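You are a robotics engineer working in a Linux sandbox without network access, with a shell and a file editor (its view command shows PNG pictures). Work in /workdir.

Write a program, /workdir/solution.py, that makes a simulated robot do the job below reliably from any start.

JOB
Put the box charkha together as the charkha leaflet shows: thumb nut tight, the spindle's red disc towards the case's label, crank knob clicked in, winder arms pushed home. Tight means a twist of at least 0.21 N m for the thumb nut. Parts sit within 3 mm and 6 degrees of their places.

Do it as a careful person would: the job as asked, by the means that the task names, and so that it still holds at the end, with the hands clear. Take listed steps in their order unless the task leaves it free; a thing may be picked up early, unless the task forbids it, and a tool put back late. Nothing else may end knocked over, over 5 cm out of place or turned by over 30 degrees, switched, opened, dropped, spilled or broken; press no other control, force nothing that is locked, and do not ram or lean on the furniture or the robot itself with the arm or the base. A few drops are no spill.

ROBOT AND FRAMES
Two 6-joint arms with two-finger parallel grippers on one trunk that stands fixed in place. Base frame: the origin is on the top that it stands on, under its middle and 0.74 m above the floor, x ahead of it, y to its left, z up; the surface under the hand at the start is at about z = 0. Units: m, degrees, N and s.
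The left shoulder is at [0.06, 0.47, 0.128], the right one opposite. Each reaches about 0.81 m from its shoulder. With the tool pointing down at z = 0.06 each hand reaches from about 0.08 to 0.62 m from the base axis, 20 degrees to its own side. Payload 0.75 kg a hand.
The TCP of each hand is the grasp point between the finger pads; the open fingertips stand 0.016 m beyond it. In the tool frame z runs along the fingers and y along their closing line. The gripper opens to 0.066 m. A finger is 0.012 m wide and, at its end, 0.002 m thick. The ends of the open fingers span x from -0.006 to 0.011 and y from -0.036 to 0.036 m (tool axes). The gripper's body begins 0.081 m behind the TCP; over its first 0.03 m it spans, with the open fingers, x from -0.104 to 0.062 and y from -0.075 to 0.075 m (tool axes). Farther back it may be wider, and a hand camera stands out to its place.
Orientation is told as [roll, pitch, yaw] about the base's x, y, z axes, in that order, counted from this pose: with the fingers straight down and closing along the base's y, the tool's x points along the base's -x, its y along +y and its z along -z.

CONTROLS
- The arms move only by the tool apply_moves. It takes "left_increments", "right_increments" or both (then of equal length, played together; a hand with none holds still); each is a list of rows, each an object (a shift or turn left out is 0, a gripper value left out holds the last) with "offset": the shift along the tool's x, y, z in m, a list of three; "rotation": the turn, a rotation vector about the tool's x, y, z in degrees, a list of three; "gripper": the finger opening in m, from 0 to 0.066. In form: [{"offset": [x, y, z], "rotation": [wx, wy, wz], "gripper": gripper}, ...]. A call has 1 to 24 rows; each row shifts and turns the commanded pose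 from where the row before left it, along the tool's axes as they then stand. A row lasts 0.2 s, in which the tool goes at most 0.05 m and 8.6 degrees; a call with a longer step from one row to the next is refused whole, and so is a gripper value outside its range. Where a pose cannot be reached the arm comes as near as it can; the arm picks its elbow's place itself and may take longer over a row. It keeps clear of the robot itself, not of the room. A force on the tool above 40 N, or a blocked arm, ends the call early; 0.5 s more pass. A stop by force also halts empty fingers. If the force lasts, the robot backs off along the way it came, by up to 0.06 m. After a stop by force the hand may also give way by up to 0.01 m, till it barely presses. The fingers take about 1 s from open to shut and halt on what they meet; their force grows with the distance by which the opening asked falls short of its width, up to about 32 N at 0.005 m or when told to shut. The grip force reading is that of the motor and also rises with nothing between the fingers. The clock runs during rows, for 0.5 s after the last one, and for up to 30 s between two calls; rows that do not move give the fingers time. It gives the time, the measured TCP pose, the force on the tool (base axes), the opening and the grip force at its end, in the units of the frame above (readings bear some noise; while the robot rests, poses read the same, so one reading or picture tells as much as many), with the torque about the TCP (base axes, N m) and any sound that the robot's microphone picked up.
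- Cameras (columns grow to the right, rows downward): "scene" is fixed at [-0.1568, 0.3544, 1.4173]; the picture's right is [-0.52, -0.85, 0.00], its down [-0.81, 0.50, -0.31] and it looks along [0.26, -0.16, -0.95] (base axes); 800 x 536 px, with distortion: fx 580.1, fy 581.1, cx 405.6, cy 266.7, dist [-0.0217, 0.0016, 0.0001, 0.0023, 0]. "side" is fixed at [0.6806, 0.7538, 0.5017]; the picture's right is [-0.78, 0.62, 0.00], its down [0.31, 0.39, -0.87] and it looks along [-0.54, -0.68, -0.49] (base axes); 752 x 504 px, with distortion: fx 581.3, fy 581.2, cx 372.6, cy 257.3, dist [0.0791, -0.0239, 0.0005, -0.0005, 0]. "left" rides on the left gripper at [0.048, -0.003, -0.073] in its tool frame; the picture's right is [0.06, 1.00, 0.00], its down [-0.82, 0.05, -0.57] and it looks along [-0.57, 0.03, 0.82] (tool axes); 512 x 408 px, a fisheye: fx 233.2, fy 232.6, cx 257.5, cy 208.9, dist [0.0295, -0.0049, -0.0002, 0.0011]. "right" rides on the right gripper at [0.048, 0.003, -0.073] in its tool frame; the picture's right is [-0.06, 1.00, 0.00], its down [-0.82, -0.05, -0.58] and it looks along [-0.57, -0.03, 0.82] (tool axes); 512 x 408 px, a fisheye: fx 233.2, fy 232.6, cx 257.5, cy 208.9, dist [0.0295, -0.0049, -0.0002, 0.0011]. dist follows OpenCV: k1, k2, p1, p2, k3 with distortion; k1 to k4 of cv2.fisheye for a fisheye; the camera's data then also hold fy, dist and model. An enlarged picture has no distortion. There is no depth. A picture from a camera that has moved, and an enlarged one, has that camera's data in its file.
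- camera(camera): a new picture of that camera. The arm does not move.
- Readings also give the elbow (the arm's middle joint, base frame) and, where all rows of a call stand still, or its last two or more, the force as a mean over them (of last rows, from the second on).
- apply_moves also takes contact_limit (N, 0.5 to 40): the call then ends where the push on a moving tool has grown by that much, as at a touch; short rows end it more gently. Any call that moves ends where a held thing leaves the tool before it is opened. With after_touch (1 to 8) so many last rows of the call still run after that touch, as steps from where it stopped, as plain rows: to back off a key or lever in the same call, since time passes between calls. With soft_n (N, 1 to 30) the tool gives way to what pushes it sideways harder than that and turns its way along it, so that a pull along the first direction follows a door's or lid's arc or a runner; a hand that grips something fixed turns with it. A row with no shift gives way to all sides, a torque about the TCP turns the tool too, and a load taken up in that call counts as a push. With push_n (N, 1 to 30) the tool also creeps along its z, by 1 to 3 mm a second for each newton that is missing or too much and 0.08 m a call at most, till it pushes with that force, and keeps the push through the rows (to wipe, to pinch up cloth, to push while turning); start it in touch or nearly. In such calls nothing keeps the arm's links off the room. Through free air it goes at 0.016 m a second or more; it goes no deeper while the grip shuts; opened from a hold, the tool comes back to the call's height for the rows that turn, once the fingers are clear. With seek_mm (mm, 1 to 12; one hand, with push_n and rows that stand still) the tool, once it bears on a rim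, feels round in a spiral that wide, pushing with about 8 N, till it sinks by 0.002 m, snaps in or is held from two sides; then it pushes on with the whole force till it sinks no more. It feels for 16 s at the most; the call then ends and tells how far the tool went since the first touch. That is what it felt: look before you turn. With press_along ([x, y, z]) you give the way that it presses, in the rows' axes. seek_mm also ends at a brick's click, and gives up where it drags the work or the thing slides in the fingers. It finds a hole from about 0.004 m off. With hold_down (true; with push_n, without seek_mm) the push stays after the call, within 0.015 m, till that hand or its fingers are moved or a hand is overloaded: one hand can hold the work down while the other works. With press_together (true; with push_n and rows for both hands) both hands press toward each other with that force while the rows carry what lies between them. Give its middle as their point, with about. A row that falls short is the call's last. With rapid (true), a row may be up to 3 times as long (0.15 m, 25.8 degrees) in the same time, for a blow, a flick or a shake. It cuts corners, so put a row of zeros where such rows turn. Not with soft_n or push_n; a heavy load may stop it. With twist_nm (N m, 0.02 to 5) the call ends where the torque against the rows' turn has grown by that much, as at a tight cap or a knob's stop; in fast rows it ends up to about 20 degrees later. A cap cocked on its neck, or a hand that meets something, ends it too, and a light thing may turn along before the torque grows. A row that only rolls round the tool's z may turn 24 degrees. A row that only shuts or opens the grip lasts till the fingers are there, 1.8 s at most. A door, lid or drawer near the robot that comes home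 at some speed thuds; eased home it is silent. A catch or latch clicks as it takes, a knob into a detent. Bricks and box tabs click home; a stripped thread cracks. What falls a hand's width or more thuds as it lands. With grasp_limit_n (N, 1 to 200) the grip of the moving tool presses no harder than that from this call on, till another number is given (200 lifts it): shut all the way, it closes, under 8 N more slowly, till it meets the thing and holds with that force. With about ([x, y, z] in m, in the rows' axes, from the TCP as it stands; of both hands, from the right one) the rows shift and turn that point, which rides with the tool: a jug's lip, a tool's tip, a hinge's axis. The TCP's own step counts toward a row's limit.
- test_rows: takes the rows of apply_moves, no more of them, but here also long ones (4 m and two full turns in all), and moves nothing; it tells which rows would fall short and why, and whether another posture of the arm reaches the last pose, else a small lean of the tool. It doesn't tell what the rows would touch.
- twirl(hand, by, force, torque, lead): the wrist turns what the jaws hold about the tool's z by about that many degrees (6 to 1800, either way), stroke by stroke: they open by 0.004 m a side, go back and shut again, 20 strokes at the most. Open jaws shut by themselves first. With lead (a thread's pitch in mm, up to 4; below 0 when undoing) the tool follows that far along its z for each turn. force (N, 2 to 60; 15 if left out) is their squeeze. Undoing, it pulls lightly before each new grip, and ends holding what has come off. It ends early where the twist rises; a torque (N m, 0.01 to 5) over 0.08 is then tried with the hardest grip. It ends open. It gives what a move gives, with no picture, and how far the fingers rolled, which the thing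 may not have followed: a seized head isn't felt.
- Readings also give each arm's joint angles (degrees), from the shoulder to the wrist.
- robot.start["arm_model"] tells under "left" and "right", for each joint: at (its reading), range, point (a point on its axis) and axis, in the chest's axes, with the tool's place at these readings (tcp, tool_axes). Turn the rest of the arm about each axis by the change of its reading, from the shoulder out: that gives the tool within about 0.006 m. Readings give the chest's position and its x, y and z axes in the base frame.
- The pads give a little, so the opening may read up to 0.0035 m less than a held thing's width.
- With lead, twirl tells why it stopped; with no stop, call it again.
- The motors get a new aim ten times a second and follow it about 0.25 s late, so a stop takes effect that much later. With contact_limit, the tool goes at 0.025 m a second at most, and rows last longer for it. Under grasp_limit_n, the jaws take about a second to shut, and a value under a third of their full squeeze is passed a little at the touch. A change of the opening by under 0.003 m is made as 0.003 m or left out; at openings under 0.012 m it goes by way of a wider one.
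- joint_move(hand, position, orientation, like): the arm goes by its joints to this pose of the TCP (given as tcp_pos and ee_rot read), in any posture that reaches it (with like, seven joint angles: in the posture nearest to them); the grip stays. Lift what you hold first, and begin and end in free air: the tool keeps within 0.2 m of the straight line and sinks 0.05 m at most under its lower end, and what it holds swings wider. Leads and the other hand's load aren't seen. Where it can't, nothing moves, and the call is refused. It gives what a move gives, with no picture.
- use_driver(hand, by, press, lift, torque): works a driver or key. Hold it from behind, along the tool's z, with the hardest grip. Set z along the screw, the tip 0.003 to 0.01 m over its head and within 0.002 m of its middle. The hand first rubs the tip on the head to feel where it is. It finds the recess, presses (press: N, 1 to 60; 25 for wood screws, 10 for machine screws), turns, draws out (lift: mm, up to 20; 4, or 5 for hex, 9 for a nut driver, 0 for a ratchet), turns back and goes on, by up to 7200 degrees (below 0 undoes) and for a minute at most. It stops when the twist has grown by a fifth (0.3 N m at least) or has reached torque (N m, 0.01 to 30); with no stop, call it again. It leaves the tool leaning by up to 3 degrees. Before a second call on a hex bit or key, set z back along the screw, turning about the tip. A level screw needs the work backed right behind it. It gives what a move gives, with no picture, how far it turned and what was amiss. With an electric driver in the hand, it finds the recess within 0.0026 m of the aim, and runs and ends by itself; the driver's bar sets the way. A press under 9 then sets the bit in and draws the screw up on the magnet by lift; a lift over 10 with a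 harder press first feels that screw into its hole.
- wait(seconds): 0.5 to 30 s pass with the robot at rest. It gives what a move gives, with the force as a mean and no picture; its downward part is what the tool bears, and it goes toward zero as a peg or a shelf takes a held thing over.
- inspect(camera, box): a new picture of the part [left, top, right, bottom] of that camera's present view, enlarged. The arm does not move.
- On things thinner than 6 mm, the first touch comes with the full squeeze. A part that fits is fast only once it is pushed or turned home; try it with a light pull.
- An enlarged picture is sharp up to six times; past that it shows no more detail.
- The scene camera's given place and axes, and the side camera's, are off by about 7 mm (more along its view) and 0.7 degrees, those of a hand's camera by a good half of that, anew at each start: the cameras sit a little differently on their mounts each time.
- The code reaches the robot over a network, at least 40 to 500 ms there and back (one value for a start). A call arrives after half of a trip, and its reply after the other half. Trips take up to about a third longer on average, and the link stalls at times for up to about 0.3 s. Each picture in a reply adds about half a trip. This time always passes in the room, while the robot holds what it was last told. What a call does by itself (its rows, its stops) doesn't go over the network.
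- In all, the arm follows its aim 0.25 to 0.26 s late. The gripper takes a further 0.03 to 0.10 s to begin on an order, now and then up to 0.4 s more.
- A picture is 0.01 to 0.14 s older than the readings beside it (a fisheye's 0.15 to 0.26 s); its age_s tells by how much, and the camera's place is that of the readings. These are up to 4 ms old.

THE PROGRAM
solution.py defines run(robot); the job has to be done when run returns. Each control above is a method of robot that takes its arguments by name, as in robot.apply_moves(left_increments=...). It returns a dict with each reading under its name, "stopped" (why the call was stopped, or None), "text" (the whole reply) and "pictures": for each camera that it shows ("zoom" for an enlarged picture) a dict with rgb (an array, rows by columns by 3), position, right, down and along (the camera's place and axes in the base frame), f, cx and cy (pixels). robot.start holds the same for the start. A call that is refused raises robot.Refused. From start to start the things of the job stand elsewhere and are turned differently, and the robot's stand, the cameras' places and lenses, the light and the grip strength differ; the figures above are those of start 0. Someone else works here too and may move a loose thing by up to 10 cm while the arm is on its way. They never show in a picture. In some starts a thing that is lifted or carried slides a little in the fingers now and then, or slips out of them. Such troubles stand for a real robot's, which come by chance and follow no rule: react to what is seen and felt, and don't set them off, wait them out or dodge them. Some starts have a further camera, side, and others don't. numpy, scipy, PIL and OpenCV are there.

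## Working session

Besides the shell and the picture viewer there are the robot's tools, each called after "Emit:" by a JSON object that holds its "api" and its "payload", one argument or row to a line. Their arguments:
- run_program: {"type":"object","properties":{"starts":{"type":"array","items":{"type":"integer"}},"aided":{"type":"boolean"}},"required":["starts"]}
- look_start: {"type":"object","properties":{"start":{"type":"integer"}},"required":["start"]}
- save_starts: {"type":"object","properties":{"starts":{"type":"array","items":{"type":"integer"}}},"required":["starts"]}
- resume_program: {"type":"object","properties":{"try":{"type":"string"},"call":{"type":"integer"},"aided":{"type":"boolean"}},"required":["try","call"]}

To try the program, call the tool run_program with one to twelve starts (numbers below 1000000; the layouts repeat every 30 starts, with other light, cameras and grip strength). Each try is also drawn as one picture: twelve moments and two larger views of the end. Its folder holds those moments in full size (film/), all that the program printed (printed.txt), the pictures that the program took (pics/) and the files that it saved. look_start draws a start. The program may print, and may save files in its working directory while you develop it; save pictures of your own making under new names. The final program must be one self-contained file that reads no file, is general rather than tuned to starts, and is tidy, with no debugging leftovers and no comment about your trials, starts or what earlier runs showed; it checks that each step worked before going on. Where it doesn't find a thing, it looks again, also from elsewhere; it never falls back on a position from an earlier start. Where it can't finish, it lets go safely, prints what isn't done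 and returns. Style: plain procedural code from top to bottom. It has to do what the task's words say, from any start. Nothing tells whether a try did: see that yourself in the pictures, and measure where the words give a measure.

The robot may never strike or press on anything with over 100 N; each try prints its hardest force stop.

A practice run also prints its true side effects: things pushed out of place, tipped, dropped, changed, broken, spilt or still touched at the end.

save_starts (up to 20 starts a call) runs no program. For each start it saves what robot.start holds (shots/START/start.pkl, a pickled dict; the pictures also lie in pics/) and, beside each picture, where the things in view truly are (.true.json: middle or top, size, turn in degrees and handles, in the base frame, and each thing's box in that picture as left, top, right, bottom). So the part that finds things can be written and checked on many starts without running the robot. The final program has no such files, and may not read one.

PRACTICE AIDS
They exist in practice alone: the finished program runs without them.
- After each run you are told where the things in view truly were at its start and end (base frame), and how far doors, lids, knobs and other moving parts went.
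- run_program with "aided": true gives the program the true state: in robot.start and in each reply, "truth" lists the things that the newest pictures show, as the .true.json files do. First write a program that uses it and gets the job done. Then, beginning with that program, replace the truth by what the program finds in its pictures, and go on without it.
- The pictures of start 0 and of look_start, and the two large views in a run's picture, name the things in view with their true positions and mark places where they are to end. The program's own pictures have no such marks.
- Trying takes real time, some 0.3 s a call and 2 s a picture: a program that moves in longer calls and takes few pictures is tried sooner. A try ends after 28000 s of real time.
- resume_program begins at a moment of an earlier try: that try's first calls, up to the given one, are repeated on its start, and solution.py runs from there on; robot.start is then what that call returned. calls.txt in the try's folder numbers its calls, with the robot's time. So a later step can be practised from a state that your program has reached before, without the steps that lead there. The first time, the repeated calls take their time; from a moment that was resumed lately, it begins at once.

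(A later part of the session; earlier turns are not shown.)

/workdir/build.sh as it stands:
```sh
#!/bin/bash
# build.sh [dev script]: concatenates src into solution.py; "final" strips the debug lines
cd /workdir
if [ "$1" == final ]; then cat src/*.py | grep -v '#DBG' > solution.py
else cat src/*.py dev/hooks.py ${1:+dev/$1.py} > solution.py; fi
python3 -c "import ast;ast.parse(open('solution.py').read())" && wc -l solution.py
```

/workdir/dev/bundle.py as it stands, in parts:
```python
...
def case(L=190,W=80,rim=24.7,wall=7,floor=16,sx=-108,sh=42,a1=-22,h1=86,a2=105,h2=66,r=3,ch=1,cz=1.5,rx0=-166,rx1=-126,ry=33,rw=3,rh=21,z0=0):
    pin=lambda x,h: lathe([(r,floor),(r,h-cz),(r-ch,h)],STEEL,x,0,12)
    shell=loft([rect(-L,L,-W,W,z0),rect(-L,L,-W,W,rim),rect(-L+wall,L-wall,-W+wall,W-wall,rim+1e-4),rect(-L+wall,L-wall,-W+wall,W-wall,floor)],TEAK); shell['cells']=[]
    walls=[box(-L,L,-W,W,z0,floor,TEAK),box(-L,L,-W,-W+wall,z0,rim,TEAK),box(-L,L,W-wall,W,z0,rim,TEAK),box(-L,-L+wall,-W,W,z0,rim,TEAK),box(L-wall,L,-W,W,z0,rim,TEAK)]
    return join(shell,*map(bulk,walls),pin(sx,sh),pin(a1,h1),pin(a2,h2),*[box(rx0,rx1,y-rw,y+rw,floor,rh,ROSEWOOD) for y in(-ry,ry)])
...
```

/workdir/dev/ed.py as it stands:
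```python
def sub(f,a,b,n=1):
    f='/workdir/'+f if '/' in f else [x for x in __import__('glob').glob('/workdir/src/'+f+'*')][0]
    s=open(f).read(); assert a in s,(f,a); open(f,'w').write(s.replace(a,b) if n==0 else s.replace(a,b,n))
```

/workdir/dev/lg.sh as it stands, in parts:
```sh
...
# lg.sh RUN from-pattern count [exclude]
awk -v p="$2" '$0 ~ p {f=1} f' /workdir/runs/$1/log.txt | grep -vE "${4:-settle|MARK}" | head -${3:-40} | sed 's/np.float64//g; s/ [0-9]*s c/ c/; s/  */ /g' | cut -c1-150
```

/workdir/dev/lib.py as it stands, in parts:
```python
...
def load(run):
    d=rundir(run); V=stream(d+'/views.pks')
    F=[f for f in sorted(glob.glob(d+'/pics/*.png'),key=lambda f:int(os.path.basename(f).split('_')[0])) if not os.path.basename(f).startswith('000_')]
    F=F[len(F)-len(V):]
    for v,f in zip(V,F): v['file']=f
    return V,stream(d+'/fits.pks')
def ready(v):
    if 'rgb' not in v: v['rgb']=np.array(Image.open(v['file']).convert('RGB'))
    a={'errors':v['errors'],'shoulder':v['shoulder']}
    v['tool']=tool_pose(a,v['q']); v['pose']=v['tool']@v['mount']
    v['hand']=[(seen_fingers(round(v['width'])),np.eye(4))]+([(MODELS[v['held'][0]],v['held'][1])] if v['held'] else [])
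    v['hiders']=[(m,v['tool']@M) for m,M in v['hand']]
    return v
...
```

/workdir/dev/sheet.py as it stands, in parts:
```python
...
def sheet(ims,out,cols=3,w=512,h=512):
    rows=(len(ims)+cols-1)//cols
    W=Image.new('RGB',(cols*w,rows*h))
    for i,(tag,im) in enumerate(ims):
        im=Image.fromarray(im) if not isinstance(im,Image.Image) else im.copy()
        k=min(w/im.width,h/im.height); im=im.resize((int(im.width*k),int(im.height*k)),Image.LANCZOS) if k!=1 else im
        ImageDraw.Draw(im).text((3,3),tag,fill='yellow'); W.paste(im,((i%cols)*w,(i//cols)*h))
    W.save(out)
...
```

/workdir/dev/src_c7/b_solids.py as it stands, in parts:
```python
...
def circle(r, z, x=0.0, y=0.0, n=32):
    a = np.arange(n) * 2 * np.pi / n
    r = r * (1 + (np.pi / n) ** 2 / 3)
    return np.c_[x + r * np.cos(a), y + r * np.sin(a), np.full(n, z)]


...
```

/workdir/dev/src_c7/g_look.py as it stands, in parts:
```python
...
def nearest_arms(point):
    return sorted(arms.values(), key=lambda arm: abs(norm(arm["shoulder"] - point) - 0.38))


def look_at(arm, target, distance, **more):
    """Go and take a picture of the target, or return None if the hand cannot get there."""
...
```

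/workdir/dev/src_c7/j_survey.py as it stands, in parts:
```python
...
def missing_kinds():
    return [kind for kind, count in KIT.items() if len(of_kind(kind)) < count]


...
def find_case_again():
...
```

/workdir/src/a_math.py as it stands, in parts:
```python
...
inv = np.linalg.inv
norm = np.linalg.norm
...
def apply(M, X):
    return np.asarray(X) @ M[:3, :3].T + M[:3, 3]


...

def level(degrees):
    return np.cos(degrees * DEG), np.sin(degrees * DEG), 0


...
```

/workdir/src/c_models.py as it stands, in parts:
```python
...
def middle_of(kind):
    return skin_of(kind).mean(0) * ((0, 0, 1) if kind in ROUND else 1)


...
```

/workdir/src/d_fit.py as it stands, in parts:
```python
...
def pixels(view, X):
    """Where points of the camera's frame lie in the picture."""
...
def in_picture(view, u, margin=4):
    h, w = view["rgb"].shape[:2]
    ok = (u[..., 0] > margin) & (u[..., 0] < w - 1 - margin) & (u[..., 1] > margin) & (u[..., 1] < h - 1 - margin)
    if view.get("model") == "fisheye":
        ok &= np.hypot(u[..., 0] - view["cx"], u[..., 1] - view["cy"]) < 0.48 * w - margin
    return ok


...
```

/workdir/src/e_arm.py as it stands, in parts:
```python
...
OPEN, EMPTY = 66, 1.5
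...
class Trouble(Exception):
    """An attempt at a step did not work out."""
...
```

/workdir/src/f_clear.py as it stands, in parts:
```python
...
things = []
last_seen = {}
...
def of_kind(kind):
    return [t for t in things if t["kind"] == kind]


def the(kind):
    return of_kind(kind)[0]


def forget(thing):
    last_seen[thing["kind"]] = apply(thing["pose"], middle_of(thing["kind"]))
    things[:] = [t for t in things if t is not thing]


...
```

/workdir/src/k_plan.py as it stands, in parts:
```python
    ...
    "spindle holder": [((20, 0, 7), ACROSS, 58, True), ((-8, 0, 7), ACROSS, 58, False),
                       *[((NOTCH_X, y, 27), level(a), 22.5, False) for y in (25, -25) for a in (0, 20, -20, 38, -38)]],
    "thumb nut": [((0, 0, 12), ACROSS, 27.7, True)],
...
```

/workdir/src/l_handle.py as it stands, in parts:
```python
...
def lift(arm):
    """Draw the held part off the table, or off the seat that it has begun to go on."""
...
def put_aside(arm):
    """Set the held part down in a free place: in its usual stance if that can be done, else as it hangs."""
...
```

```bash
cd /workdir/dev && sed -i 's/def level(degrees)/def bearing(degrees)/' ../src/a_math.py && sed -i 's/level(a)/bearing(a)/g' ../src/k_plan.py && python3 - <<'E'
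from ed import sub
sub('j_','''    for arm in nearest_arms(spot):
        arm["opening"] = OPEN
        view = look_at(arm, spot, distance, **more)
        if view:
            return [view]
    return []''','''    for arm in nearest_arms(spot):
        if not arm["held"]:
            arm["opening"] = OPEN
            view = look_at(arm, spot, distance, **more)
            if view:
                return [view]
    return []''')
sub('j_','''"""A picture of a spot from above, by whichever hand gets there, in a list."""''','''"""A picture of a spot from above, by whichever free hand gets there, in a list."""''')
sub('l_','''                if "seat" in thing:
                    lift(arm)
                put_aside(arm)
''','''                if "seat" in thing:
                    lift(arm)
                if doubted():
                    find_case_again()
                put_aside(arm)
''')
sub('n_','''the("case").get("doubted")''','doubted()')
sub('f_','''def in_hand(thing):''','''def doubted():
    """Whether the case may have been moved."""
    return any(case.get("doubted") for case in of_kind("case"))


def in_hand(thing):''')
sub('f_','''    for height in (0, 0.07, 0.1, 0.13, 0.16, 0.2, 0.25, 0.31):''','''    for height in (0, 0.07, 0.1, 0.13, 0.16, 0.2, 0.25, 0.31)[5 * doubted():]:''')
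E
cat > t.py <<'E'
from lib import *
V,F=load('026_start47'); ims=[]
for v in V[:28]:
    ready(v)
    if v.get('model')=='fisheye':
        u=pixels(v,apply(inv(v['pose']),np.array([[0.018,0.266,0]])))[0]
        if in_picture(v,u) and norm(v['pose'][:2,3]-(0.018,0.266))<0.35:
            im=v['rgb'].copy(); cv2.circle(im,tuple(u.astype(int).tolist()),40,(0,255,0),1); ims.append((str(v['n']),im)); print(v['n'],v['pose'][:3,3])
sheet(ims[:6],'s.png',3,512,408)
E
python3 t.py; grep found ../runs/026_start47/log.txt | cut -c1-90
```

```text
16 [0.04 0.4  0.33]
23 [0.11 0.16 0.32]
25 [0.25 0.1  0.25]
[p28 146s c59] found thumb nut 1.00 [ 0.49 -0.27 -0.  ] 0.00
[p28 146s c59] found knob block 0.99 [ 0.44 -0.1   0.  ] 0.00
[p28 146s c59] found large wheel 0.98 [ 0.12 -0.3   0.  ] 0.01
[p28 146s c59] found winder hub 0.97 [ 0.31  0.29 -0.  ] 0.00
[p28 146s c59] found small wheel 0.97 [ 0.41 -0.2   0.  ] 0.00
[p28 146s c59] found spindle holder 0.92 [0.06 0.15 0.  ] 0.02
[p28 146s c59] found brass bush 0.89 [ 0.34 -0.34 -0.  ] 0.00
[p28 146s c59] found brass bush 0.86 [ 0.38 -0.12  0.  ] 0.00
[p28 146s c59] found spindle rest 0.84 [ 0.4   0.03 -0.  ] 0.00
[p28 146s c59] found crank knob 0.84 [0.48 0.17 0.01] 86.35
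[p28 146s c59] found winder arm 0.83 [0.02 0.27 0.  ] 0.00
[p28 146s c59] found winder arm 0.80 [0.24 0.37 0.  ] 0.00
[p28 146s c59] found winder arm 0.80 [0.45 0.29 0.  ] 0.00
[p28 146s c59] found winder arm 0.71 [-0.05  0.42  0.  ] 0.00
[p28 146s c59] found spindle 0.85 [0.4  0.03 0.02] 90.00
[p89 1047s c312] found small wheel 1.00 [ 0.34 -0.27  0.04] 179.99
```

View /workdir/dev/s.png

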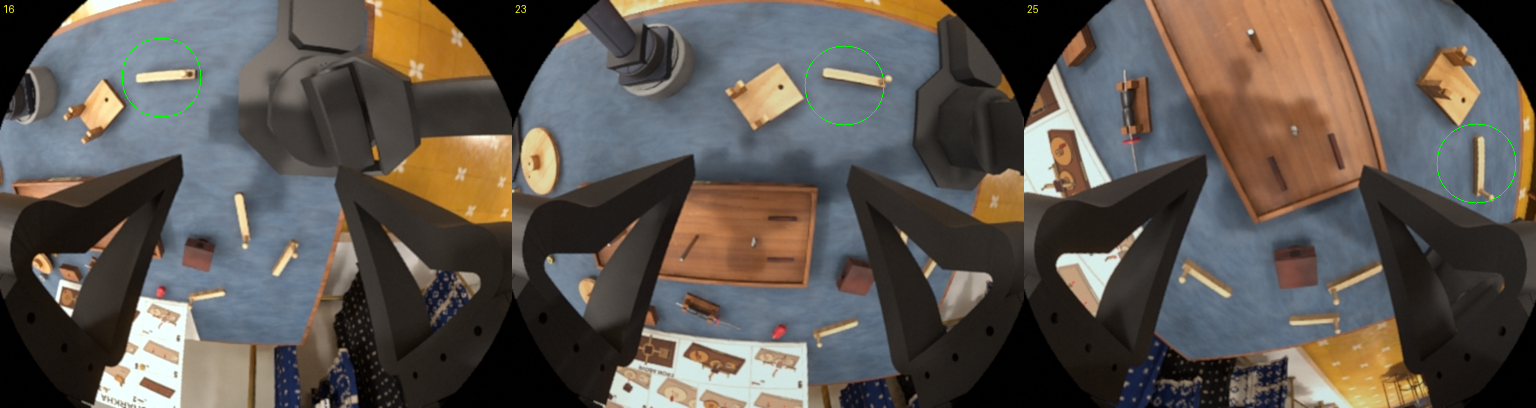

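```bash
cd /workdir/dev && python3 - <<'E'
from ed import sub
sub('f_','''last_seen = {}
''','''last_seen = {}
false_alarms = []
''')
sub('f_','''def relocate(thing, M):''','''def dismiss(thing):
    """Forget a thing that was not as it seemed; a find at the same place must be surer from now on."""
    forget(thing)
    false_alarms.append(last_seen[thing["kind"]])


def relocate(thing, M):''')
sub('j_','''        if score > least and kind in missing_kinds():
''','''        middle = apply(M, middle_of(kind))
        doubt = 0.08 * sum(norm(middle - p) < 0.015 for p in false_alarms) + 0.2 * (middle[0] < -0.03)
        if score > least + doubt and kind in missing_kinds():
''')
sub('j_','''    things.clear()
''','''    things.clear()
    false_alarms.clear()
''')
sub('l_','''        forget(thing)
        raise Trouble("the %s is not where it was" % kind)''','''        dismiss(thing)
        raise Trouble("the %s is not where it was" % kind)''')
sub('k_','''    raise Trouble("no hand can take the %s" % thing["kind"])''','''    if "seat" not in thing:
        dismiss(thing)
    raise Trouble("no hand can take the %s" % thing["kind"])''')
sub('i_','''score * min(1, overlap + 0.2), kind''','''score * min(1, overlap + 0.2) * (1 - 0.3 * blob["cut"]), kind''')
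E
cd .. && ./build.sh x_full && python3 dev/undefined.py
```

```text
2400 solution.py
unused {'restore'}
```

Emit:
{"api": "run_program", "payload": {
  "starts": [52,53,54,55,56,57,58,59,60,61,62,63]
}}

```text
start 52: the program ran to its end; ended at 1448 s after 1185 calls; force stops 0; side effects: bc arm is still touched; picture: runs/027_start52/film.png
truly, at the start (base frame, m): brass bush middle [0.354, -0.235, 0.006], turned 110.0 degrees; brass bush middle [0.438, -0.025, 0.006], turned -127.0 degrees; large wheel middle [0.117, -0.301, 0.016], turned 136.0 degrees; small wheel middle [0.282, -0.281, 0.02], turned 177.0 degrees; spindle holder middle [0.409, 0.193, 0.023], turned -152.0 degrees; spindle middle [0.402, 0.066, 0.021], turned 157.0 degrees; winder hub middle [0.551, 0.306, 0.021], turned 23.0 degrees; winder arm middle [0.13, 0.353, 0.02], turned -139.0 degrees; winder arm middle [0.234, 0.459, 0.02], turned -93.0 degrees; winder arm middle [0.086, 0.147, 0.02], turned -163.0 degrees; winder arm middle [0.371, 0.455, 0.02], turned -85.0 degrees; crank knob middle [0.428, -0.047, 0.009], turned 97.0 degrees; thumb nut middle [0.37, -0.095, 0.009], turned -11.0 degrees; spindle rest middle [0.395, 0.047, 0.013], turned -113.0 degrees; charkha case middle [0.25, 0.03, 0.043], turned -90.0 degrees; knob block middle [0.434, -0.094, 0.01], turned -97.0 degrees
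truly, at the end (base frame, m): brass bush middle [0.25, -0.073, 0.023], turned 141.0 degrees; brass bush middle [0.252, 0.054, 0.023], turned -127.0 degrees; large wheel middle [0.25, -0.073, 0.045], turned -141.0 degrees; small wheel middle [0.252, 0.054, 0.049], turned 65.0 degrees; spindle holder middle [0.252, 0.162, 0.04], turned -91.0 degrees; spindle middle [0.232, 0.188, 0.052], turned -90.0 degrees; winder hub middle [0.252, 0.054, 0.09], turned -160.0 degrees; winder arm middle [0.301, 0.071, 0.111], turned 19.0 degrees; winder arm middle [0.234, 0.103, 0.111], turned 110.0 degrees; winder arm middle [0.18, 0.027, 0.132], turned -159.0 degrees; winder arm middle [0.27, 0.005, 0.111], turned -69.0 degrees; crank knob middle [0.213, -0.103, 0.052], turned -33.0 degrees; thumb nut middle [0.252, 0.14, 0.037], turned -6.0 degrees; charkha case middle [0.251, 0.032, 0.043], turned -91.0 degrees; spindle rest middle [0.393, 0.048, 0.013], turned -113.0 degrees; dobby lag middle [0.285, -0.478, 0.009], turned 0.0 degrees
Mishap: the left hand was stopped on its way (stopped in row 14 (left hand): the held thing left the tool; the commanded pose is now the measured one)
Mishap: the winder hub is not seen clearly
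Mishap: the winder hub is not seen clearly
Mishap: the winder hub is not seen clearly
Mishap: the winder hub is not seen clearly
Mishap: the winder hub is not seen clearly
Mishap: the winder hub is not seen clearly
capped

start 53: the program ran to its end; ended at 1343 s after 824 calls; force stops 0; side effects: bc arm is still touched; picture: runs/027_start53/film.png
truly, at the start (base frame, m): brass bush middle [0.392, -0.131, 0.006], turned -62.0 degrees; brass bush middle [0.088, 0.028, 0.006], turned -134.0 degrees; large wheel middle [0.114, -0.264, 0.016], turned -163.0 degrees; small wheel middle [0.42, -0.206, 0.02], turned -85.0 degrees; spindle holder middle [0.392, 0.289, 0.023], turned -92.0 degrees; spindle middle [0.375, 0.034, 0.021], turned 177.0 degrees; winder hub middle [-0.001, 0.267, 0.021], turned 159.0 degrees; winder arm middle [0.486, 0.277, 0.02], turned -2.0 degrees; winder arm middle [0.221, 0.262, 0.02], turned 0.0 degrees; winder arm middle [0.093, 0.214, 0.02], turned -101.0 degrees; winder arm middle [0.276, 0.328, 0.02], turned 47.0 degrees; crank knob middle [0.449, 0.061, 0.009], turned 62.0 degrees; thumb nut middle [0.517, -0.272, 0.009], turned -41.0 degrees; knob block middle [0.44, -0.095, 0.01], turned -90.0 degrees; spindle rest middle [0.375, 0.014, 0.013], turned -93.0 degrees; charkha case middle [0.25, 0.03, 0.043], turned -90.0 degrees
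truly, at the end (base frame, m): brass bush middle [0.251, 0.051, 0.023], turned -2.0 degrees; brass bush middle [0.251, -0.076, 0.023], turned -106.0 degrees; large wheel middle [0.251, -0.076, 0.045], turned -137.0 degrees; small wheel middle [0.251, 0.051, 0.049], turned 171.0 degrees; spindle holder middle [0.252, 0.159, 0.04], turned -90.0 degrees; spindle middle [0.231, 0.185, 0.052], turned -90.0 degrees; winder hub middle [0.251, 0.051, 0.09], turned -81.0 degrees; winder arm middle [0.305, 0.059, 0.111], turned 8.0 degrees; winder arm middle [0.221, 0.262, 0.02], turned 0.0 degrees; winder arm middle [0.262, -0.032, 0.131], turned -82.0 degrees; winder arm middle [0.242, 0.102, 0.111], turned 101.0 degrees; crank knob middle [0.215, -0.108, 0.052], turned 53.0 degrees; thumb nut middle [0.252, 0.137, 0.037], turned 27.0 degrees; charkha case middle [0.251, 0.029, 0.043], turned -90.0 degrees; spindle rest middle [0.373, 0.014, 0.013], turned -93.0 degrees; knob block middle [0.44, -0.095, 0.01], turned -90.0 degrees
Mishap: the winder hub is not seen clearly
Mishap: the winder hub is not seen clearly
Mishap: the winder hub is not seen clearly
Mishap: the winder hub is not seen clearly
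Mishap: the winder hub is not seen clearly
Mishap: the winder hub is not seen clearly
Mishap: the winder hub is not seen clearly
capped

start 54: the program ran to its end; ended at 1190 s after 698 calls; force stops 0; side effects: none; picture: runs/027_start54/film.png
truly, at the start (base frame, m): brass bush middle [0.387, -0.148, 0.006], turned -123.0 degrees; brass bush middle [0.398, -0.255, 0.006], turned -62.0 degrees; large wheel middle [0.071, -0.235, 0.016], turned -169.0 degrees; small wheel middle [0.26, -0.332, 0.02], turned -98.0 degrees; spindle holder middle [0.407, 0.213, 0.023], turned -129.0 degrees; spindle middle [0.405, 0.061, 0.021], turned 154.0 degrees; winder hub middle [0.48, 0.43, 0.021], turned 23.0 degrees; winder arm middle [0.119, 0.053, 0.02], turned 97.0 degrees; winder arm middle [0.35, 0.4, 0.02], turned -41.0 degrees; winder arm middle [0.186, 0.28, 0.02], turned 11.0 degrees; winder arm middle [0.45, 0.31, 0.02], turned 8.0 degrees; crank knob middle [0.372, -0.051, 0.009], turned -54.0 degrees; thumb nut middle [0.193, -0.203, 0.009], turned -64.0 degrees; knob block middle [0.44, -0.095, 0.01], turned -90.0 degrees; spindle rest middle [0.397, 0.043, 0.013], turned -116.0 degrees; charkha case middle [0.25, 0.03, 0.043], turned -90.0 degrees
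truly, at the end (base frame, m): brass bush middle [0.253, 0.053, 0.023], turned -71.0 degrees; brass bush middle [0.251, -0.074, 0.023], turned -34.0 degrees; large wheel middle [0.251, -0.074, 0.045], turned -141.0 degrees; small wheel middle [0.253, 0.053, 0.049], turned 175.0 degrees; spindle holder middle [0.255, 0.161, 0.04], turned -91.0 degrees; spindle middle [0.235, 0.187, 0.052], turned -90.0 degrees; winder hub middle [0.253, 0.053, 0.09], turned -91.0 degrees; winder arm middle [0.253, 0.105, 0.111], turned 89.0 degrees; winder arm middle [0.304, 0.052, 0.111], turned -1.0 degrees; winder arm middle [0.2, 0.055, 0.111], turned 178.0 degrees; winder arm middle [0.251, 0.001, 0.111], turned -91.0 degrees; crank knob middle [0.214, -0.104, 0.052], turned -56.0 degrees; thumb nut middle [0.255, 0.139, 0.037], turned -58.0 degrees; dobby lag middle [0.285, -0.422, 0.009], turned 0.0 degrees; dobby lag middle [0.285, -0.478, 0.009], turned 0.0 degrees; dobby lag middle [0.285, -0.534, 0.009], turned 0.0 degrees
The charkha is put together.

start 55: the program ran to its end; ended at 1088 s after 653 calls; force stops 0; side effects: none; picture: runs/027_start55/film.png
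truly, at the start (base frame, m): brass bush middle [0.065, 0.055, 0.006], turned -100.0 degrees; brass bush middle [0.451, 0.24, 0.006], turned 22.0 degrees; large wheel middle [0.198, -0.268, 0.016], turned 180.0 degrees; small wheel middle [0.377, -0.186, 0.02], turned -41.0 degrees; spindle holder middle [0.395, 0.247, 0.023], turned -90.0 degrees; spindle middle [0.374, 0.018, 0.021], turned -178.0 degrees; winder hub middle [0.271, 0.343, 0.021], turned 6.0 degrees; winder arm middle [0.069, 0.236, 0.02], turned -163.0 degrees; winder arm middle [0.236, 0.417, 0.02], turned -34.0 degrees; winder arm middle [0.427, 0.431, 0.02], turned -125.0 degrees; winder arm middle [0.377, 0.348, 0.02], turned -151.0 degrees; crank knob middle [0.452, 0.123, 0.009], turned -128.0 degrees; thumb nut middle [0.507, -0.171, 0.009], turned -12.0 degrees; spindle rest middle [0.375, -0.002, 0.013], turned -88.0 degrees; knob block middle [0.44, -0.045, 0.01], turned -90.0 degrees; charkha case middle [0.25, 0.08, 0.043], turned -90.0 degrees
truly, at the end (base frame, m): brass bush middle [0.255, 0.102, 0.023], turned -144.0 degrees; brass bush middle [0.251, -0.025, 0.023], turned 52.0 degrees; large wheel middle [0.252, -0.025, 0.045], turned -143.0 degrees; small wheel middle [0.255, 0.102, 0.049], turned 3.0 degrees; spindle holder middle [0.257, 0.209, 0.04], turned -92.0 degrees; spindle middle [0.237, 0.235, 0.052], turned -92.0 degrees; winder hub middle [0.255, 0.102, 0.09], turned -90.0 degrees; winder arm middle [0.254, 0.05, 0.111], turned -90.0 degrees; winder arm middle [0.307, 0.102, 0.111], turned 0.0 degrees; winder arm middle [0.202, 0.104, 0.111], turned 177.0 degrees; winder arm middle [0.254, 0.154, 0.111], turned 91.0 degrees; crank knob middle [0.213, -0.054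, 0.052], turned 42.0 degrees; thumb nut middle [0.257, 0.188, 0.037], turned 39.0 degrees; dobby lag middle [0.285, -0.428, 0.009], turned 0.0 degrees; dobby lag middle [0.285, -0.484, 0.009], turned 0.0 degrees; dobby lag middle [0.285, -0.372, 0.009], turned 0.0 degrees
Mishap: the large wheel is not where it was
The charkha is put together.

start 56: the program ran to its end; ended at 1047 s after 948 calls; force stops 0; side effects: none; picture: runs/027_start56/film.png
truly, at the start (base frame, m): brass bush middle [0.266, -0.239, 0.006], turned -37.0 degrees; brass bush middle [0.388, -0.331, 0.006], turned -61.0 degrees; large wheel middle [0.047, -0.252, 0.016], turned 12.0 degrees; small wheel middle [0.459, -0.235, 0.02], turned 28.0 degrees; spindle holder middle [0.016, 0.194, 0.023], turned -148.0 degrees; spindle middle [0.42, 0.055, 0.021], turned -156.0 degrees; winder hub middle [0.517, 0.34, 0.021], turned 12.0 degrees; winder arm middle [0.411, 0.354, 0.02], turned 53.0 degrees; winder arm middle [0.408, 0.205, 0.02], turned -23.0 degrees; winder arm middle [0.159, 0.301, 0.02], turned -135.0 degrees; winder arm middle [0.292, 0.363, 0.02], turned -93.0 degrees; crank knob middle [0.332, -0.277, 0.009], turned -46.0 degrees; thumb nut middle [0.369, -0.104, 0.009], turned -174.0 degrees; knob block middle [0.44, -0.095, 0.01], turned -90.0 degrees; charkha case middle [0.25, 0.03, 0.043], turned -90.0 degrees; spindle rest middle [0.428, 0.037, 0.013], turned -66.0 degrees
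truly, at the end (base frame, m): brass bush middle [0.253, 0.05, 0.023], turned 8.0 degrees; brass bush middle [0.251, -0.077, 0.023], turned -8.0 degrees; large wheel middle [0.251, -0.076, 0.045], turned -140.0 degrees; small wheel middle [0.253, 0.05, 0.049], turned -74.0 degrees; spindle holder middle [0.255, 0.159, 0.04], turned -91.0 degrees; spindle middle [0.236, 0.185, 0.052], turned -91.0 degrees; winder hub middle [0.253, 0.051, 0.09], turned -91.0 degrees; winder arm middle [0.253, -0.001, 0.111], turned -91.0 degrees; winder arm middle [0.202, 0.051, 0.111], turned 180.0 degrees; winder arm middle [0.306, 0.05, 0.111], turned -2.0 degrees; winder arm middle [0.254, 0.103, 0.111], turned 89.0 degrees; crank knob middle [0.215, -0.107, 0.052], turned -22.0 degrees; thumb nut middle [0.255, 0.136, 0.037], turned 179.0 degrees; dobby lag middle [0.285, -0.478, 0.009], turned 0.0 degrees; dobby lag middle [0.285, -0.422, 0.009], turned 0.0 degrees; dobby lag middle [0.285, -0.534, 0.009], turned 0.0 degrees
Mishap: the winder hub is not where it was
The charkha is put together.

start 57: the program ran to its end; ended at 1053 s after 847 calls; force stops 0; side effects: none; picture: runs/027_start57/film.png
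truly, at the start (base frame, m): brass bush middle [0.131, 0.067, 0.006], turned -175.0 degrees; brass bush middle [0.41, -0.155, 0.006], turned 172.0 degrees; large wheel middle [0.143, -0.28, 0.016], turned -94.0 degrees; small wheel middle [0.48, -0.284, 0.02], turned -150.0 degrees; spindle holder middle [0.394, 0.456, 0.023], turned 118.0 degrees; spindle middle [0.384, 0.11, 0.021], turned -169.0 degrees; winder hub middle [0.339, 0.282, 0.021], turned -76.0 degrees; winder arm middle [0.177, 0.291, 0.02], turned 86.0 degrees; winder arm middle [0.411, 0.329, 0.02], turned -61.0 degrees; winder arm middle [0.237, 0.334, 0.02], turned 85.0 degrees; winder arm middle [0.116, 0.337, 0.02], turned -128.0 degrees; crank knob middle [0.435, -0.1, 0.009], turned 33.0 degrees; thumb nut middle [0.299, -0.202, 0.009], turned -106.0 degrees; knob block middle [0.391, -0.079, 0.01], turned -61.0 degrees; spindle rest middle [0.389, 0.09, 0.013], turned -79.0 degrees; charkha case middle [0.25, 0.03, 0.043], turned -90.0 degrees
truly, at the end (base frame, m): brass bush middle [0.249, 0.053, 0.023], turned -102.0 degrees; brass bush middle [0.25, -0.074, 0.023], turned -162.0 degrees; large wheel middle [0.25, -0.074, 0.045], turned -140.0 degrees; small wheel middle [0.25, 0.053, 0.049], turned 103.0 degrees; spindle holder middle [0.249, 0.161, 0.04], turned -90.0 degrees; spindle middle [0.229, 0.186, 0.052], turned -90.0 degrees; winder hub middle [0.25, 0.053, 0.09], turned 179.0 degrees; winder arm middle [0.302, 0.053, 0.111], turned -1.0 degrees; winder arm middle [0.249, 0.001, 0.111], turned -91.0 degrees; winder arm middle [0.198, 0.053, 0.111], turned -179.0 degrees; winder arm middle [0.25, 0.105, 0.111], turned 90.0 degrees; crank knob middle [0.214, -0.105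, 0.052], turned -85.0 degrees; thumb nut middle [0.25, 0.139, 0.037], turned -130.0 degrees; dobby lag middle [0.285, -0.478, 0.009], turned 0.0 degrees; dobby lag middle [0.285, -0.422, 0.009], turned 0.0 degrees; dobby lag middle [0.285, -0.534, 0.009], turned 0.0 degrees
The charkha is put together.

start 58: the program ran to its end; ended at 1369 s after 960 calls; force stops 0; side effects: none; picture: runs/027_start58/film.png
truly, at the start (base frame, m): brass bush middle [0.503, 0.185, 0.006], turned 113.0 degrees; brass bush middle [0.351, -0.228, 0.006], turned -39.0 degrees; large wheel middle [0.235, -0.269, 0.016], turned -67.0 degrees; small wheel middle [0.495, -0.327, 0.02], turned -177.0 degrees; spindle holder middle [0.46, 0.27, 0.023], turned -136.0 degrees; spindle middle [0.427, 0.068, 0.021], turned 173.0 degrees; winder hub middle [0.346, 0.346, 0.021], turned -98.0 degrees; winder arm middle [0.197, 0.329, 0.02], turned 77.0 degrees; winder arm middle [0.437, 0.395, 0.02], turned -17.0 degrees; winder arm middle [0.501, 0.099, 0.02], turned -56.0 degrees; winder arm middle [0.178, 0.187, 0.02], turned -113.0 degrees; crank knob middle [0.477, -0.141, 0.009], turned -111.0 degrees; thumb nut middle [0.453, -0.237, 0.009], turned 80.0 degrees; charkha case middle [0.3, 0.03, 0.043], turned -90.0 degrees; knob block middle [0.476, -0.097, 0.01], turned -103.0 degrees; spindle rest middle [0.425, 0.048, 0.013], turned -97.0 degrees
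truly, at the end (base frame, m): brass bush middle [0.3, 0.053, 0.023], turned 143.0 degrees; brass bush middle [0.3, -0.074, 0.023], turned -27.0 degrees; large wheel middle [0.3, -0.074, 0.045], turned -138.0 degrees; small wheel middle [0.301, 0.053, 0.049], turned 68.0 degrees; spindle holder middle [0.3, 0.16, 0.04], turned -90.0 degrees; spindle middle [0.28, 0.187, 0.052], turned -90.0 degrees; winder hub middle [0.3, 0.053, 0.09], turned -179.0 degrees; winder arm middle [0.248, 0.052, 0.111], turned -180.0 degrees; winder arm middle [0.302, 0.001, 0.111], turned -88.0 degrees; winder arm middle [0.299, 0.105, 0.111], turned 92.0 degrees; winder arm middle [0.352, 0.053, 0.111], turned -1.0 degrees; crank knob middle [0.265, -0.106, 0.052], turned -67.0 degrees; thumb nut middle [0.301, 0.139, 0.037], turned 118.0 degrees; dobby lag middle [0.335, -0.478, 0.009], turned 0.0 degrees; dobby lag middle [0.335, -0.422, 0.009], turned 0.0 degrees; dobby lag middle [0.335, -0.534, 0.009], turned 0.0 degrees
Mishap: the winder hub is not seen clearly
The charkha is put together.

start 59: the program ran to its end; ended at 758 s after 589 calls; force stops 0; side effects: none; picture: runs/027_start59/film.png
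truly, at the start (base frame, m): brass bush middle [0.373, -0.151, 0.006], turned -71.0 degrees; brass bush middle [0.443, -0.181, 0.006], turned 59.0 degrees; large wheel middle [0.281, -0.298, 0.016], turned -177.0 degrees; small wheel middle [0.488, -0.271, 0.02], turned 70.0 degrees; spindle holder middle [-0.001, 0.267, 0.023], turned -49.0 degrees; spindle middle [0.397, 0.09, 0.021], turned 151.0 degrees; winder hub middle [0.402, 0.206, 0.021], turned -124.0 degrees; winder arm middle [0.409, 0.424, 0.02], turned 147.0 degrees; winder arm middle [0.378, 0.33, 0.02], turned 142.0 degrees; winder arm middle [0.466, 0.145, 0.02], turned -91.0 degrees; winder arm middle [0.179, 0.348, 0.02], turned 48.0 degrees; crank knob middle [0.143, -0.136, 0.009], turned 166.0 degrees; thumb nut middle [0.445, -0.369, 0.009], turned 3.0 degrees; spindle rest middle [0.387, 0.073, 0.013], turned -119.0 degrees; charkha case middle [0.25, 0.03, 0.043], turned -90.0 degrees; knob block middle [0.44, -0.095, 0.01], turned -90.0 degrees
truly, at the end (base frame, m): brass bush middle [0.373, -0.151, 0.006], turned -71.0 degrees; brass bush middle [0.443, -0.181, 0.006], turned 59.0 degrees; large wheel middle [0.281, -0.298, 0.016], turned -177.0 degrees; small wheel middle [0.488, -0.271, 0.02], turned 70.0 degrees; spindle holder middle [-0.001, 0.267, 0.023], turned -49.0 degrees; spindle middle [0.397, 0.09, 0.021], turned 151.0 degrees; winder hub middle [0.402, 0.206, 0.021], turned -124.0 degrees; winder arm middle [0.409, 0.424, 0.02], turned 147.0 degrees; winder arm middle [0.378, 0.33, 0.02], turned 142.0 degrees; winder arm middle [0.466, 0.145, 0.02], turned -91.0 degrees; winder arm middle [0.179, 0.348, 0.02], turned 48.0 degrees; crank knob middle [0.143, -0.136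, 0.009], turned 166.0 degrees; thumb nut middle [0.445, -0.369, 0.009], turned 3.0 degrees; dobby lag middle [0.285, -0.422, 0.009], turned 0.0 degrees; dobby lag middle [0.285, -0.478, 0.009], turned 0.0 degrees; dobby lag middle [0.285, -0.534, 0.009], turned 0.0 degrees
Mishap: no hand can take the spindle holder
Mishap: no hand can take the spindle holder
Mishap: no hand can take the spindle holder
Mishap: no hand can take the spindle holder
Mishap: the spindle holder is not to be found
Mishap: the spindle holder is not to be found
Mishap: the spindle holder is not to be found
capped

start 60: the program ran to its end; ended at 1565 s after 1130 calls; force stops 0; side effects: none; picture: runs/027_start60/film.png
truly, at the start (base frame, m): brass bush middle [0.081, 0.063, 0.006], turned -117.0 degrees; brass bush middle [0.381, -0.194, 0.006], turned 129.0 degrees; large wheel middle [0.254, -0.268, 0.016], turned 6.0 degrees; small wheel middle [0.446, -0.325, 0.02], turned 142.0 degrees; spindle holder middle [0.421, 0.226, 0.023], turned 133.0 degrees; spindle middle [0.391, 0.043, 0.021], turned 169.0 degrees; winder hub middle [0.407, 0.388, 0.021], turned 135.0 degrees; winder arm middle [0.139, 0.067, 0.02], turned -82.0 degrees; winder arm middle [0.204, 0.334, 0.02], turned 121.0 degrees; winder arm middle [0.035, 0.332, 0.02], turned -136.0 degrees; winder arm middle [0.033, 0.109, 0.02], turned 73.0 degrees; crank knob middle [0.462, -0.016, 0.009], turned 44.0 degrees; thumb nut middle [0.097, -0.091, 0.009], turned -148.0 degrees; charkha case middle [0.25, 0.03, 0.043], turned -90.0 degrees; spindle rest middle [0.388, 0.023, 0.013], turned -101.0 degrees; knob block middle [0.44, -0.095, 0.01], turned -90.0 degrees
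truly, at the end (base frame, m): brass bush middle [0.256, 0.051, 0.023], turned -71.0 degrees; brass bush middle [0.252, -0.076, 0.023], turned 159.0 degrees; large wheel middle [0.252, -0.076, 0.045], turned -145.0 degrees; small wheel middle [0.256, 0.051, 0.049], turned 48.0 degrees; spindle holder middle [0.259, 0.159, 0.04], turned -92.0 degrees; spindle middle [0.24, 0.186, 0.052], turned -92.0 degrees; winder hub middle [0.256, 0.051, 0.09], turned 86.0 degrees; winder arm middle [0.139, 0.067, 0.02], turned -82.0 degrees; winder arm middle [0.308, 0.048, 0.111], turned -3.0 degrees; winder arm middle [0.252, -0.001, 0.111], turned -95.0 degrees; winder arm middle [0.26, 0.102, 0.111], turned 86.0 degrees; crank knob middle [0.213, -0.104, 0.052], turned 15.0 degrees; thumb nut middle [0.258, 0.137, 0.037], turned 174.0 degrees; dobby lag middle [0.285, -0.478, 0.009], turned 0.0 degrees; dobby lag middle [0.285, -0.422, 0.009], turned 0.0 degrees; dobby lag middle [0.285, -0.534, 0.009], turned 0.0 degrees
Mishap: no hand can take the winder arm
Mishap: no hand can take the winder arm
Mishap: no hand can take the winder arm
Mishap: no hand can take the winder arm
Mishap: the winder arm is not to be found
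Mishap: the winder arm is not to be found
Mishap: the winder arm is not to be found
capped

start 61: the program ran to its end; ended at 1209 s after 911 calls; force stops 0; side effects: none; picture: runs/027_start61/film.png
truly, at the start (base frame, m): brass bush middle [0.509, 0.169, 0.006], turned 54.0 degrees; brass bush middle [0.128, 0.151, 0.006], turned 6.0 degrees; large wheel middle [0.152, -0.12, 0.016], turned -52.0 degrees; small wheel middle [0.379, -0.115, 0.02], turned -28.0 degrees; spindle holder middle [0.445, 0.352, 0.023], turned 175.0 degrees; spindle middle [0.43, 0.204, 0.021], turned -173.0 degrees; winder hub middle [0.49, 0.479, 0.021], turned -172.0 degrees; winder arm middle [0.271, 0.469, 0.02], turned -69.0 degrees; winder arm middle [0.475, 0.578, 0.02], turned 98.0 degrees; winder arm middle [0.197, 0.544, 0.02], turned 105.0 degrees; winder arm middle [0.396, 0.603, 0.02], turned 56.0 degrees; crank knob middle [0.414, 0.094, 0.009], turned 100.0 degrees; thumb nut middle [0.173, 0.087, 0.009], turned 128.0 degrees; charkha case middle [0.3, 0.18, 0.043], turned -90.0 degrees; knob block middle [0.49, 0.055, 0.01], turned -90.0 degrees; spindle rest middle [0.433, 0.185, 0.013], turned -83.0 degrees
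truly, at the end (base frame, m): brass bush middle [0.301, 0.203, 0.023], turned 100.0 degrees; brass bush middle [0.3, 0.076, 0.023], turned -67.0 degrees; large wheel middle [0.3, 0.077, 0.045], turned -136.0 degrees; small wheel middle [0.301, 0.203, 0.049], turned -18.0 degrees; spindle holder middle [0.301, 0.31, 0.04], turned -90.0 degrees; spindle middle [0.281, 0.336, 0.052], turned -90.0 degrees; winder hub middle [0.301, 0.203, 0.09], turned -179.0 degrees; winder arm middle [0.302, 0.151, 0.111], turned -89.0 degrees; winder arm middle [0.3, 0.255, 0.111], turned 91.0 degrees; winder arm middle [0.353, 0.205, 0.111], turned 2.0 degrees; winder arm middle [0.249, 0.204, 0.111], turned 179.0 degrees; crank knob middle [0.266, 0.043, 0.052], turned -34.0 degrees; thumb nut middle [0.301, 0.289, 0.037], turned 148.0 degrees; dobby lag middle [0.335, -0.44, 0.009], turned 0.0 degrees; dobby lag middle [0.335, -0.384, 0.009], turned 0.0 degrees; dobby lag middle [0.335, -0.328, 0.009], turned 0.0 degrees
Mishap: the left hand was stopped (stopped in row 4 (left hand): the held thing left the tool; the commanded pose is now the measured one)
Mishap: the large wheel is not seen clearly
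The charkha is put together.

start 62: the program ran to its end; ended at 1050 s after 690 calls; force stops 0; side effects: none; picture: runs/027_start62/film.png
truly, at the start (base frame, m): brass bush middle [0.375, 0.163, 0.006], turned -159.0 degrees; brass bush middle [0.338, -0.199, 0.006], turned -8.0 degrees; large wheel middle [0.077, -0.21, 0.016], turned 87.0 degrees; small wheel middle [0.446, -0.251, 0.02], turned -6.0 degrees; spindle holder middle [0.499, 0.315, 0.023], turned -48.0 degrees; spindle middle [0.395, 0.024, 0.021], turned 171.0 degrees; winder hub middle [0.403, 0.433, 0.021], turned -21.0 degrees; winder arm middle [0.083, 0.074, 0.02], turned 168.0 degrees; winder arm middle [0.337, 0.264, 0.02], turned -28.0 degrees; winder arm middle [0.183, 0.293, 0.02], turned 48.0 degrees; winder arm middle [0.31, 0.392, 0.02], turned -149.0 degrees; crank knob middle [0.46, 0.094, 0.009], turned -40.0 degrees; thumb nut middle [0.251, -0.232, 0.009], turned -37.0 degrees; knob block middle [0.44, -0.095, 0.01], turned -90.0 degrees; spindle rest middle [0.392, 0.005, 0.013], turned -99.0 degrees; charkha case middle [0.25, 0.03, 0.043], turned -90.0 degrees
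truly, at the end (base frame, m): brass bush middle [0.25, 0.049, 0.023], turned -173.0 degrees; brass bush middle [0.25, -0.078, 0.023], turned 5.0 degrees; large wheel middle [0.25, -0.078, 0.045], turned -142.0 degrees; small wheel middle [0.249, 0.05, 0.049], turned -97.0 degrees; spindle holder middle [0.249, 0.158, 0.04], turned -90.0 degrees; spindle middle [0.229, 0.183, 0.052], turned -90.0 degrees; winder hub middle [0.249, 0.049, 0.09], turned -82.0 degrees; winder arm middle [0.3, 0.057, 0.111], turned 8.0 degrees; winder arm middle [0.196, 0.043, 0.111], turned -175.0 degrees; winder arm middle [0.257, -0.002, 0.111], turned -81.0 degrees; winder arm middle [0.243, 0.101, 0.111], turned 97.0 degrees; crank knob middle [0.212, -0.107, 0.052], turned 38.0 degrees; thumb nut middle [0.249, 0.135, 0.037], turned -151.0 degrees; dobby lag middle [0.285, -0.422, 0.009], turned 0.0 degrees; dobby lag middle [0.285, -0.478, 0.009], turned 0.0 degrees; dobby lag middle [0.285, -0.534, 0.009], turned 0.0 degrees
Mishap: there is no clear way for the left hand
The charkha is put together.

start 63: the program ran to its end; ended at 976 s after 638 calls; force stops 0; side effects: none; picture: runs/027_start63/film.png
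truly, at the start (base frame, m): brass bush middle [0.102, 0.082, 0.006], turned -164.0 degrees; brass bush middle [0.36, -0.263, 0.006], turned 119.0 degrees; large wheel middle [0.166, -0.304, 0.016], turned -20.0 degrees; small wheel middle [0.512, -0.282, 0.02], turned 145.0 degrees; spindle holder middle [0.416, 0.274, 0.023], turned 1.0 degrees; spindle middle [0.4, 0.051, 0.021], turned 160.0 degrees; winder hub middle [0.295, 0.343, 0.021], turned 171.0 degrees; winder arm middle [0.063, 0.204, 0.02], turned -41.0 degrees; winder arm middle [0.175, 0.371, 0.02], turned -144.0 degrees; winder arm middle [0.406, 0.181, 0.02], turned 145.0 degrees; winder arm middle [0.093, 0.309, 0.02], turned 81.0 degrees; crank knob middle [0.465, 0.012, 0.009], turned -12.0 degrees; thumb nut middle [0.364, -0.167, 0.009], turned -107.0 degrees; knob block middle [0.44, -0.095, 0.01], turned -90.0 degrees; spindle rest middle [0.394, 0.032, 0.013], turned -110.0 degrees; charkha case middle [0.25, 0.03, 0.043], turned -90.0 degrees
truly, at the end (base frame, m): brass bush middle [0.102, 0.082, 0.006], turned -164.0 degrees; brass bush middle [0.36, -0.263, 0.006], turned 119.0 degrees; large wheel middle [0.166, -0.304, 0.016], turned -20.0 degrees; small wheel middle [0.512, -0.282, 0.02], turned 145.0 degrees; spindle holder middle [0.25, 0.159, 0.04], turned -90.0 degrees; spindle middle [0.4, 0.051, 0.021], turned 160.0 degrees; winder hub middle [0.295, 0.343, 0.021], turned 171.0 degrees; winder arm middle [0.063, 0.204, 0.02], turned -41.0 degrees; winder arm middle [0.175, 0.371, 0.02], turned -144.0 degrees; winder arm middle [0.406, 0.181, 0.02], turned 145.0 degrees; winder arm middle [0.093, 0.309, 0.02], turned 81.0 degrees; crank knob middle [0.465, 0.012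, 0.009], turned -12.0 degrees; thumb nut middle [0.264, 0.025, 0.026], turned -45.0 degrees; dobby lag middle [0.285, -0.478, 0.009], turned 0.0 degrees; dobby lag middle [0.285, -0.422, 0.009], turned 0.0 degrees; dobby lag middle [0.285, -0.534, 0.009], turned 0.0 degrees
Mishap: the left hand was stopped (stopped in row 4 (left hand): the held thing left the tool; the commanded pose is now the measured one)
Mishap: the thumb nut is not to be found
Mishap: the thumb nut is not to be found
Mishap: the thumb nut is not to be found
Mishap: the thumb nut is not to be found
Mishap: the thumb nut is not to be found
Mishap: the thumb nut is not to be found
capped
```

```bash
cd /workdir; n=$(grep -n "TROUBLE the winder hub" runs/027_start53/log.txt | head -1 | cut -d: -f1); sed -n "$((n-32)),$((n+12))p" runs/027_start53/log.txt | grep -v "settle\|MARK" | sed 's/np.float64//g; s/ [0-9]*s c/ c/; s/  */ /g' | cut -c1-130
```

```text
[p182 c582] left 2.88
[p182 c583] home 1.90 [1.58 3.27 3.02] [ 6.6 -4.6 -2.1]
[p184 c586] grip winder arm 0.86 [ 0.02 -0.02 -0.01] [-0.02 0.09 -0.18] w 10.80
[p184 c586] case 0.80 [-0.21 -0.03 -0.06] [-0.02 0.02 -0.11]
[p185 c587] part winder hub 0.68 [-0.05 0.16 0.18] [0.3 0.13 2.68]
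[p185 c587] left 1.82
[p186 c591] case 0.78 [0.34 0.15 0.23] [ 0.02 0.03 -0.03]
[p187 c592] part winder hub 0.94 [ 1.03 -1.21 -0.7 ] [-0.89 -0.26 1.48]
[p188 c593] part winder arm 0.84 [ 3.13 -0.29 -0.93] [-0.16 0.72 -1.6 ]
[p188 c593] SEATED winder arm 0.84 [ 3.04 0. -0.94] [-0.05 0.73 -0.75]
[p190 c597] case 0.94 [ 0.66 0.45 -0.57] [ 0.08 -0.11 0.11]
[p191 c598] part winder hub 0.92 [ 0.5 -0.41 0.49] [0.03 0.13 0.95]
[p192 c599] part winder arm 0.90 [-0.19 -0.86 -0.02] [-0.02 0.23 -1.52]
[p192 c599] SEATED winder arm 0.90 [-0.32 -0. -0.02] [ 0.02 0.23 -0.61]
[p192 c599] plan winder arm 2.50 left goal width 12.20 depth 0.39 least 3.00 tilt 37.50
[p193 c603] look winder arm [1.91 0.97 0.86 0.62 1.89 0.98] [-0.02 1.3 -1.83] [ 0.44 -0.16 0.28]
[p193 c607] at grasp [-1.19 2.04 -0.57]
[p194 c611] grip winder arm 0.86 [ 0.78 0.04 -1.01] [-0.62 -0.16 -0.87] w 10.80
[p196 c615] grip winder arm 0.86 [0.09 0. 0.13] [-0.07 -0.07 0.34] w 10.80
[p196 c615] case 0.92 [-0.18 0.53 1.19] [0. 0.1 0.18]
[p197 c616] part winder hub 0.00 [0. 0. 0.] [ 0. 0. -0.]
[p197 c616] part winder hub 0.01 [ 0.01 -0.04 0. ] [ 0. -0. -0.32]
[p197 c616] part winder hub 0.02 [ 0.31 -0.53 0.03] [ 0.04 0.04 12.52]
[p197 c616] part winder hub 0.07 [-0.32 -0.29 -0.01] [ 0.03 -0.03 -11.35]
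[p197 c616] part winder hub 0.11 [ 0.75 -1.31 0.23] [ 0.05 0.07 18.81]
[p197 c616] part winder hub 0.10 [-0.31 -0.56 0.06] [ 0.03 -0.03 -10.91]
[p197 c616] part winder hub 0.10 [-0.11 0.24 -0.03] [-0.01 -0.01 -2.94]
[p197 c616] TROUBLE the winder hub is not seen clearly
[p199 c624] case again [(0.821589214237462), (0.8194610466661296)] [-0. -0. -0.]
[p200 c629] grip winder arm 0.90 [ 0. 0.02 -0.21] [-0.02 0.03 0.07] w 10.80
[p200 c632] set down [ 1.25 -1.46 0.76]
[p201 c636] look winder arm [1.91 0.97 0.72 0.6 1.85 0.97] [-0.75 0.44 1.53] [ 0.24 0.59 -0.56]
[p201 c636] plan winder arm 0.25 left goal width 12.20 depth 0.15 least 3.00 tilt 6.91
[p202 c639] look winder arm [1.84 0.96 0.97 0.72 1.82 0.95] [ 1.26 0.54 -0.76] [ 0.28 -0.22 0.19]
[p202 c642] at grasp [-0.78 0.72 -0.5 ]
```

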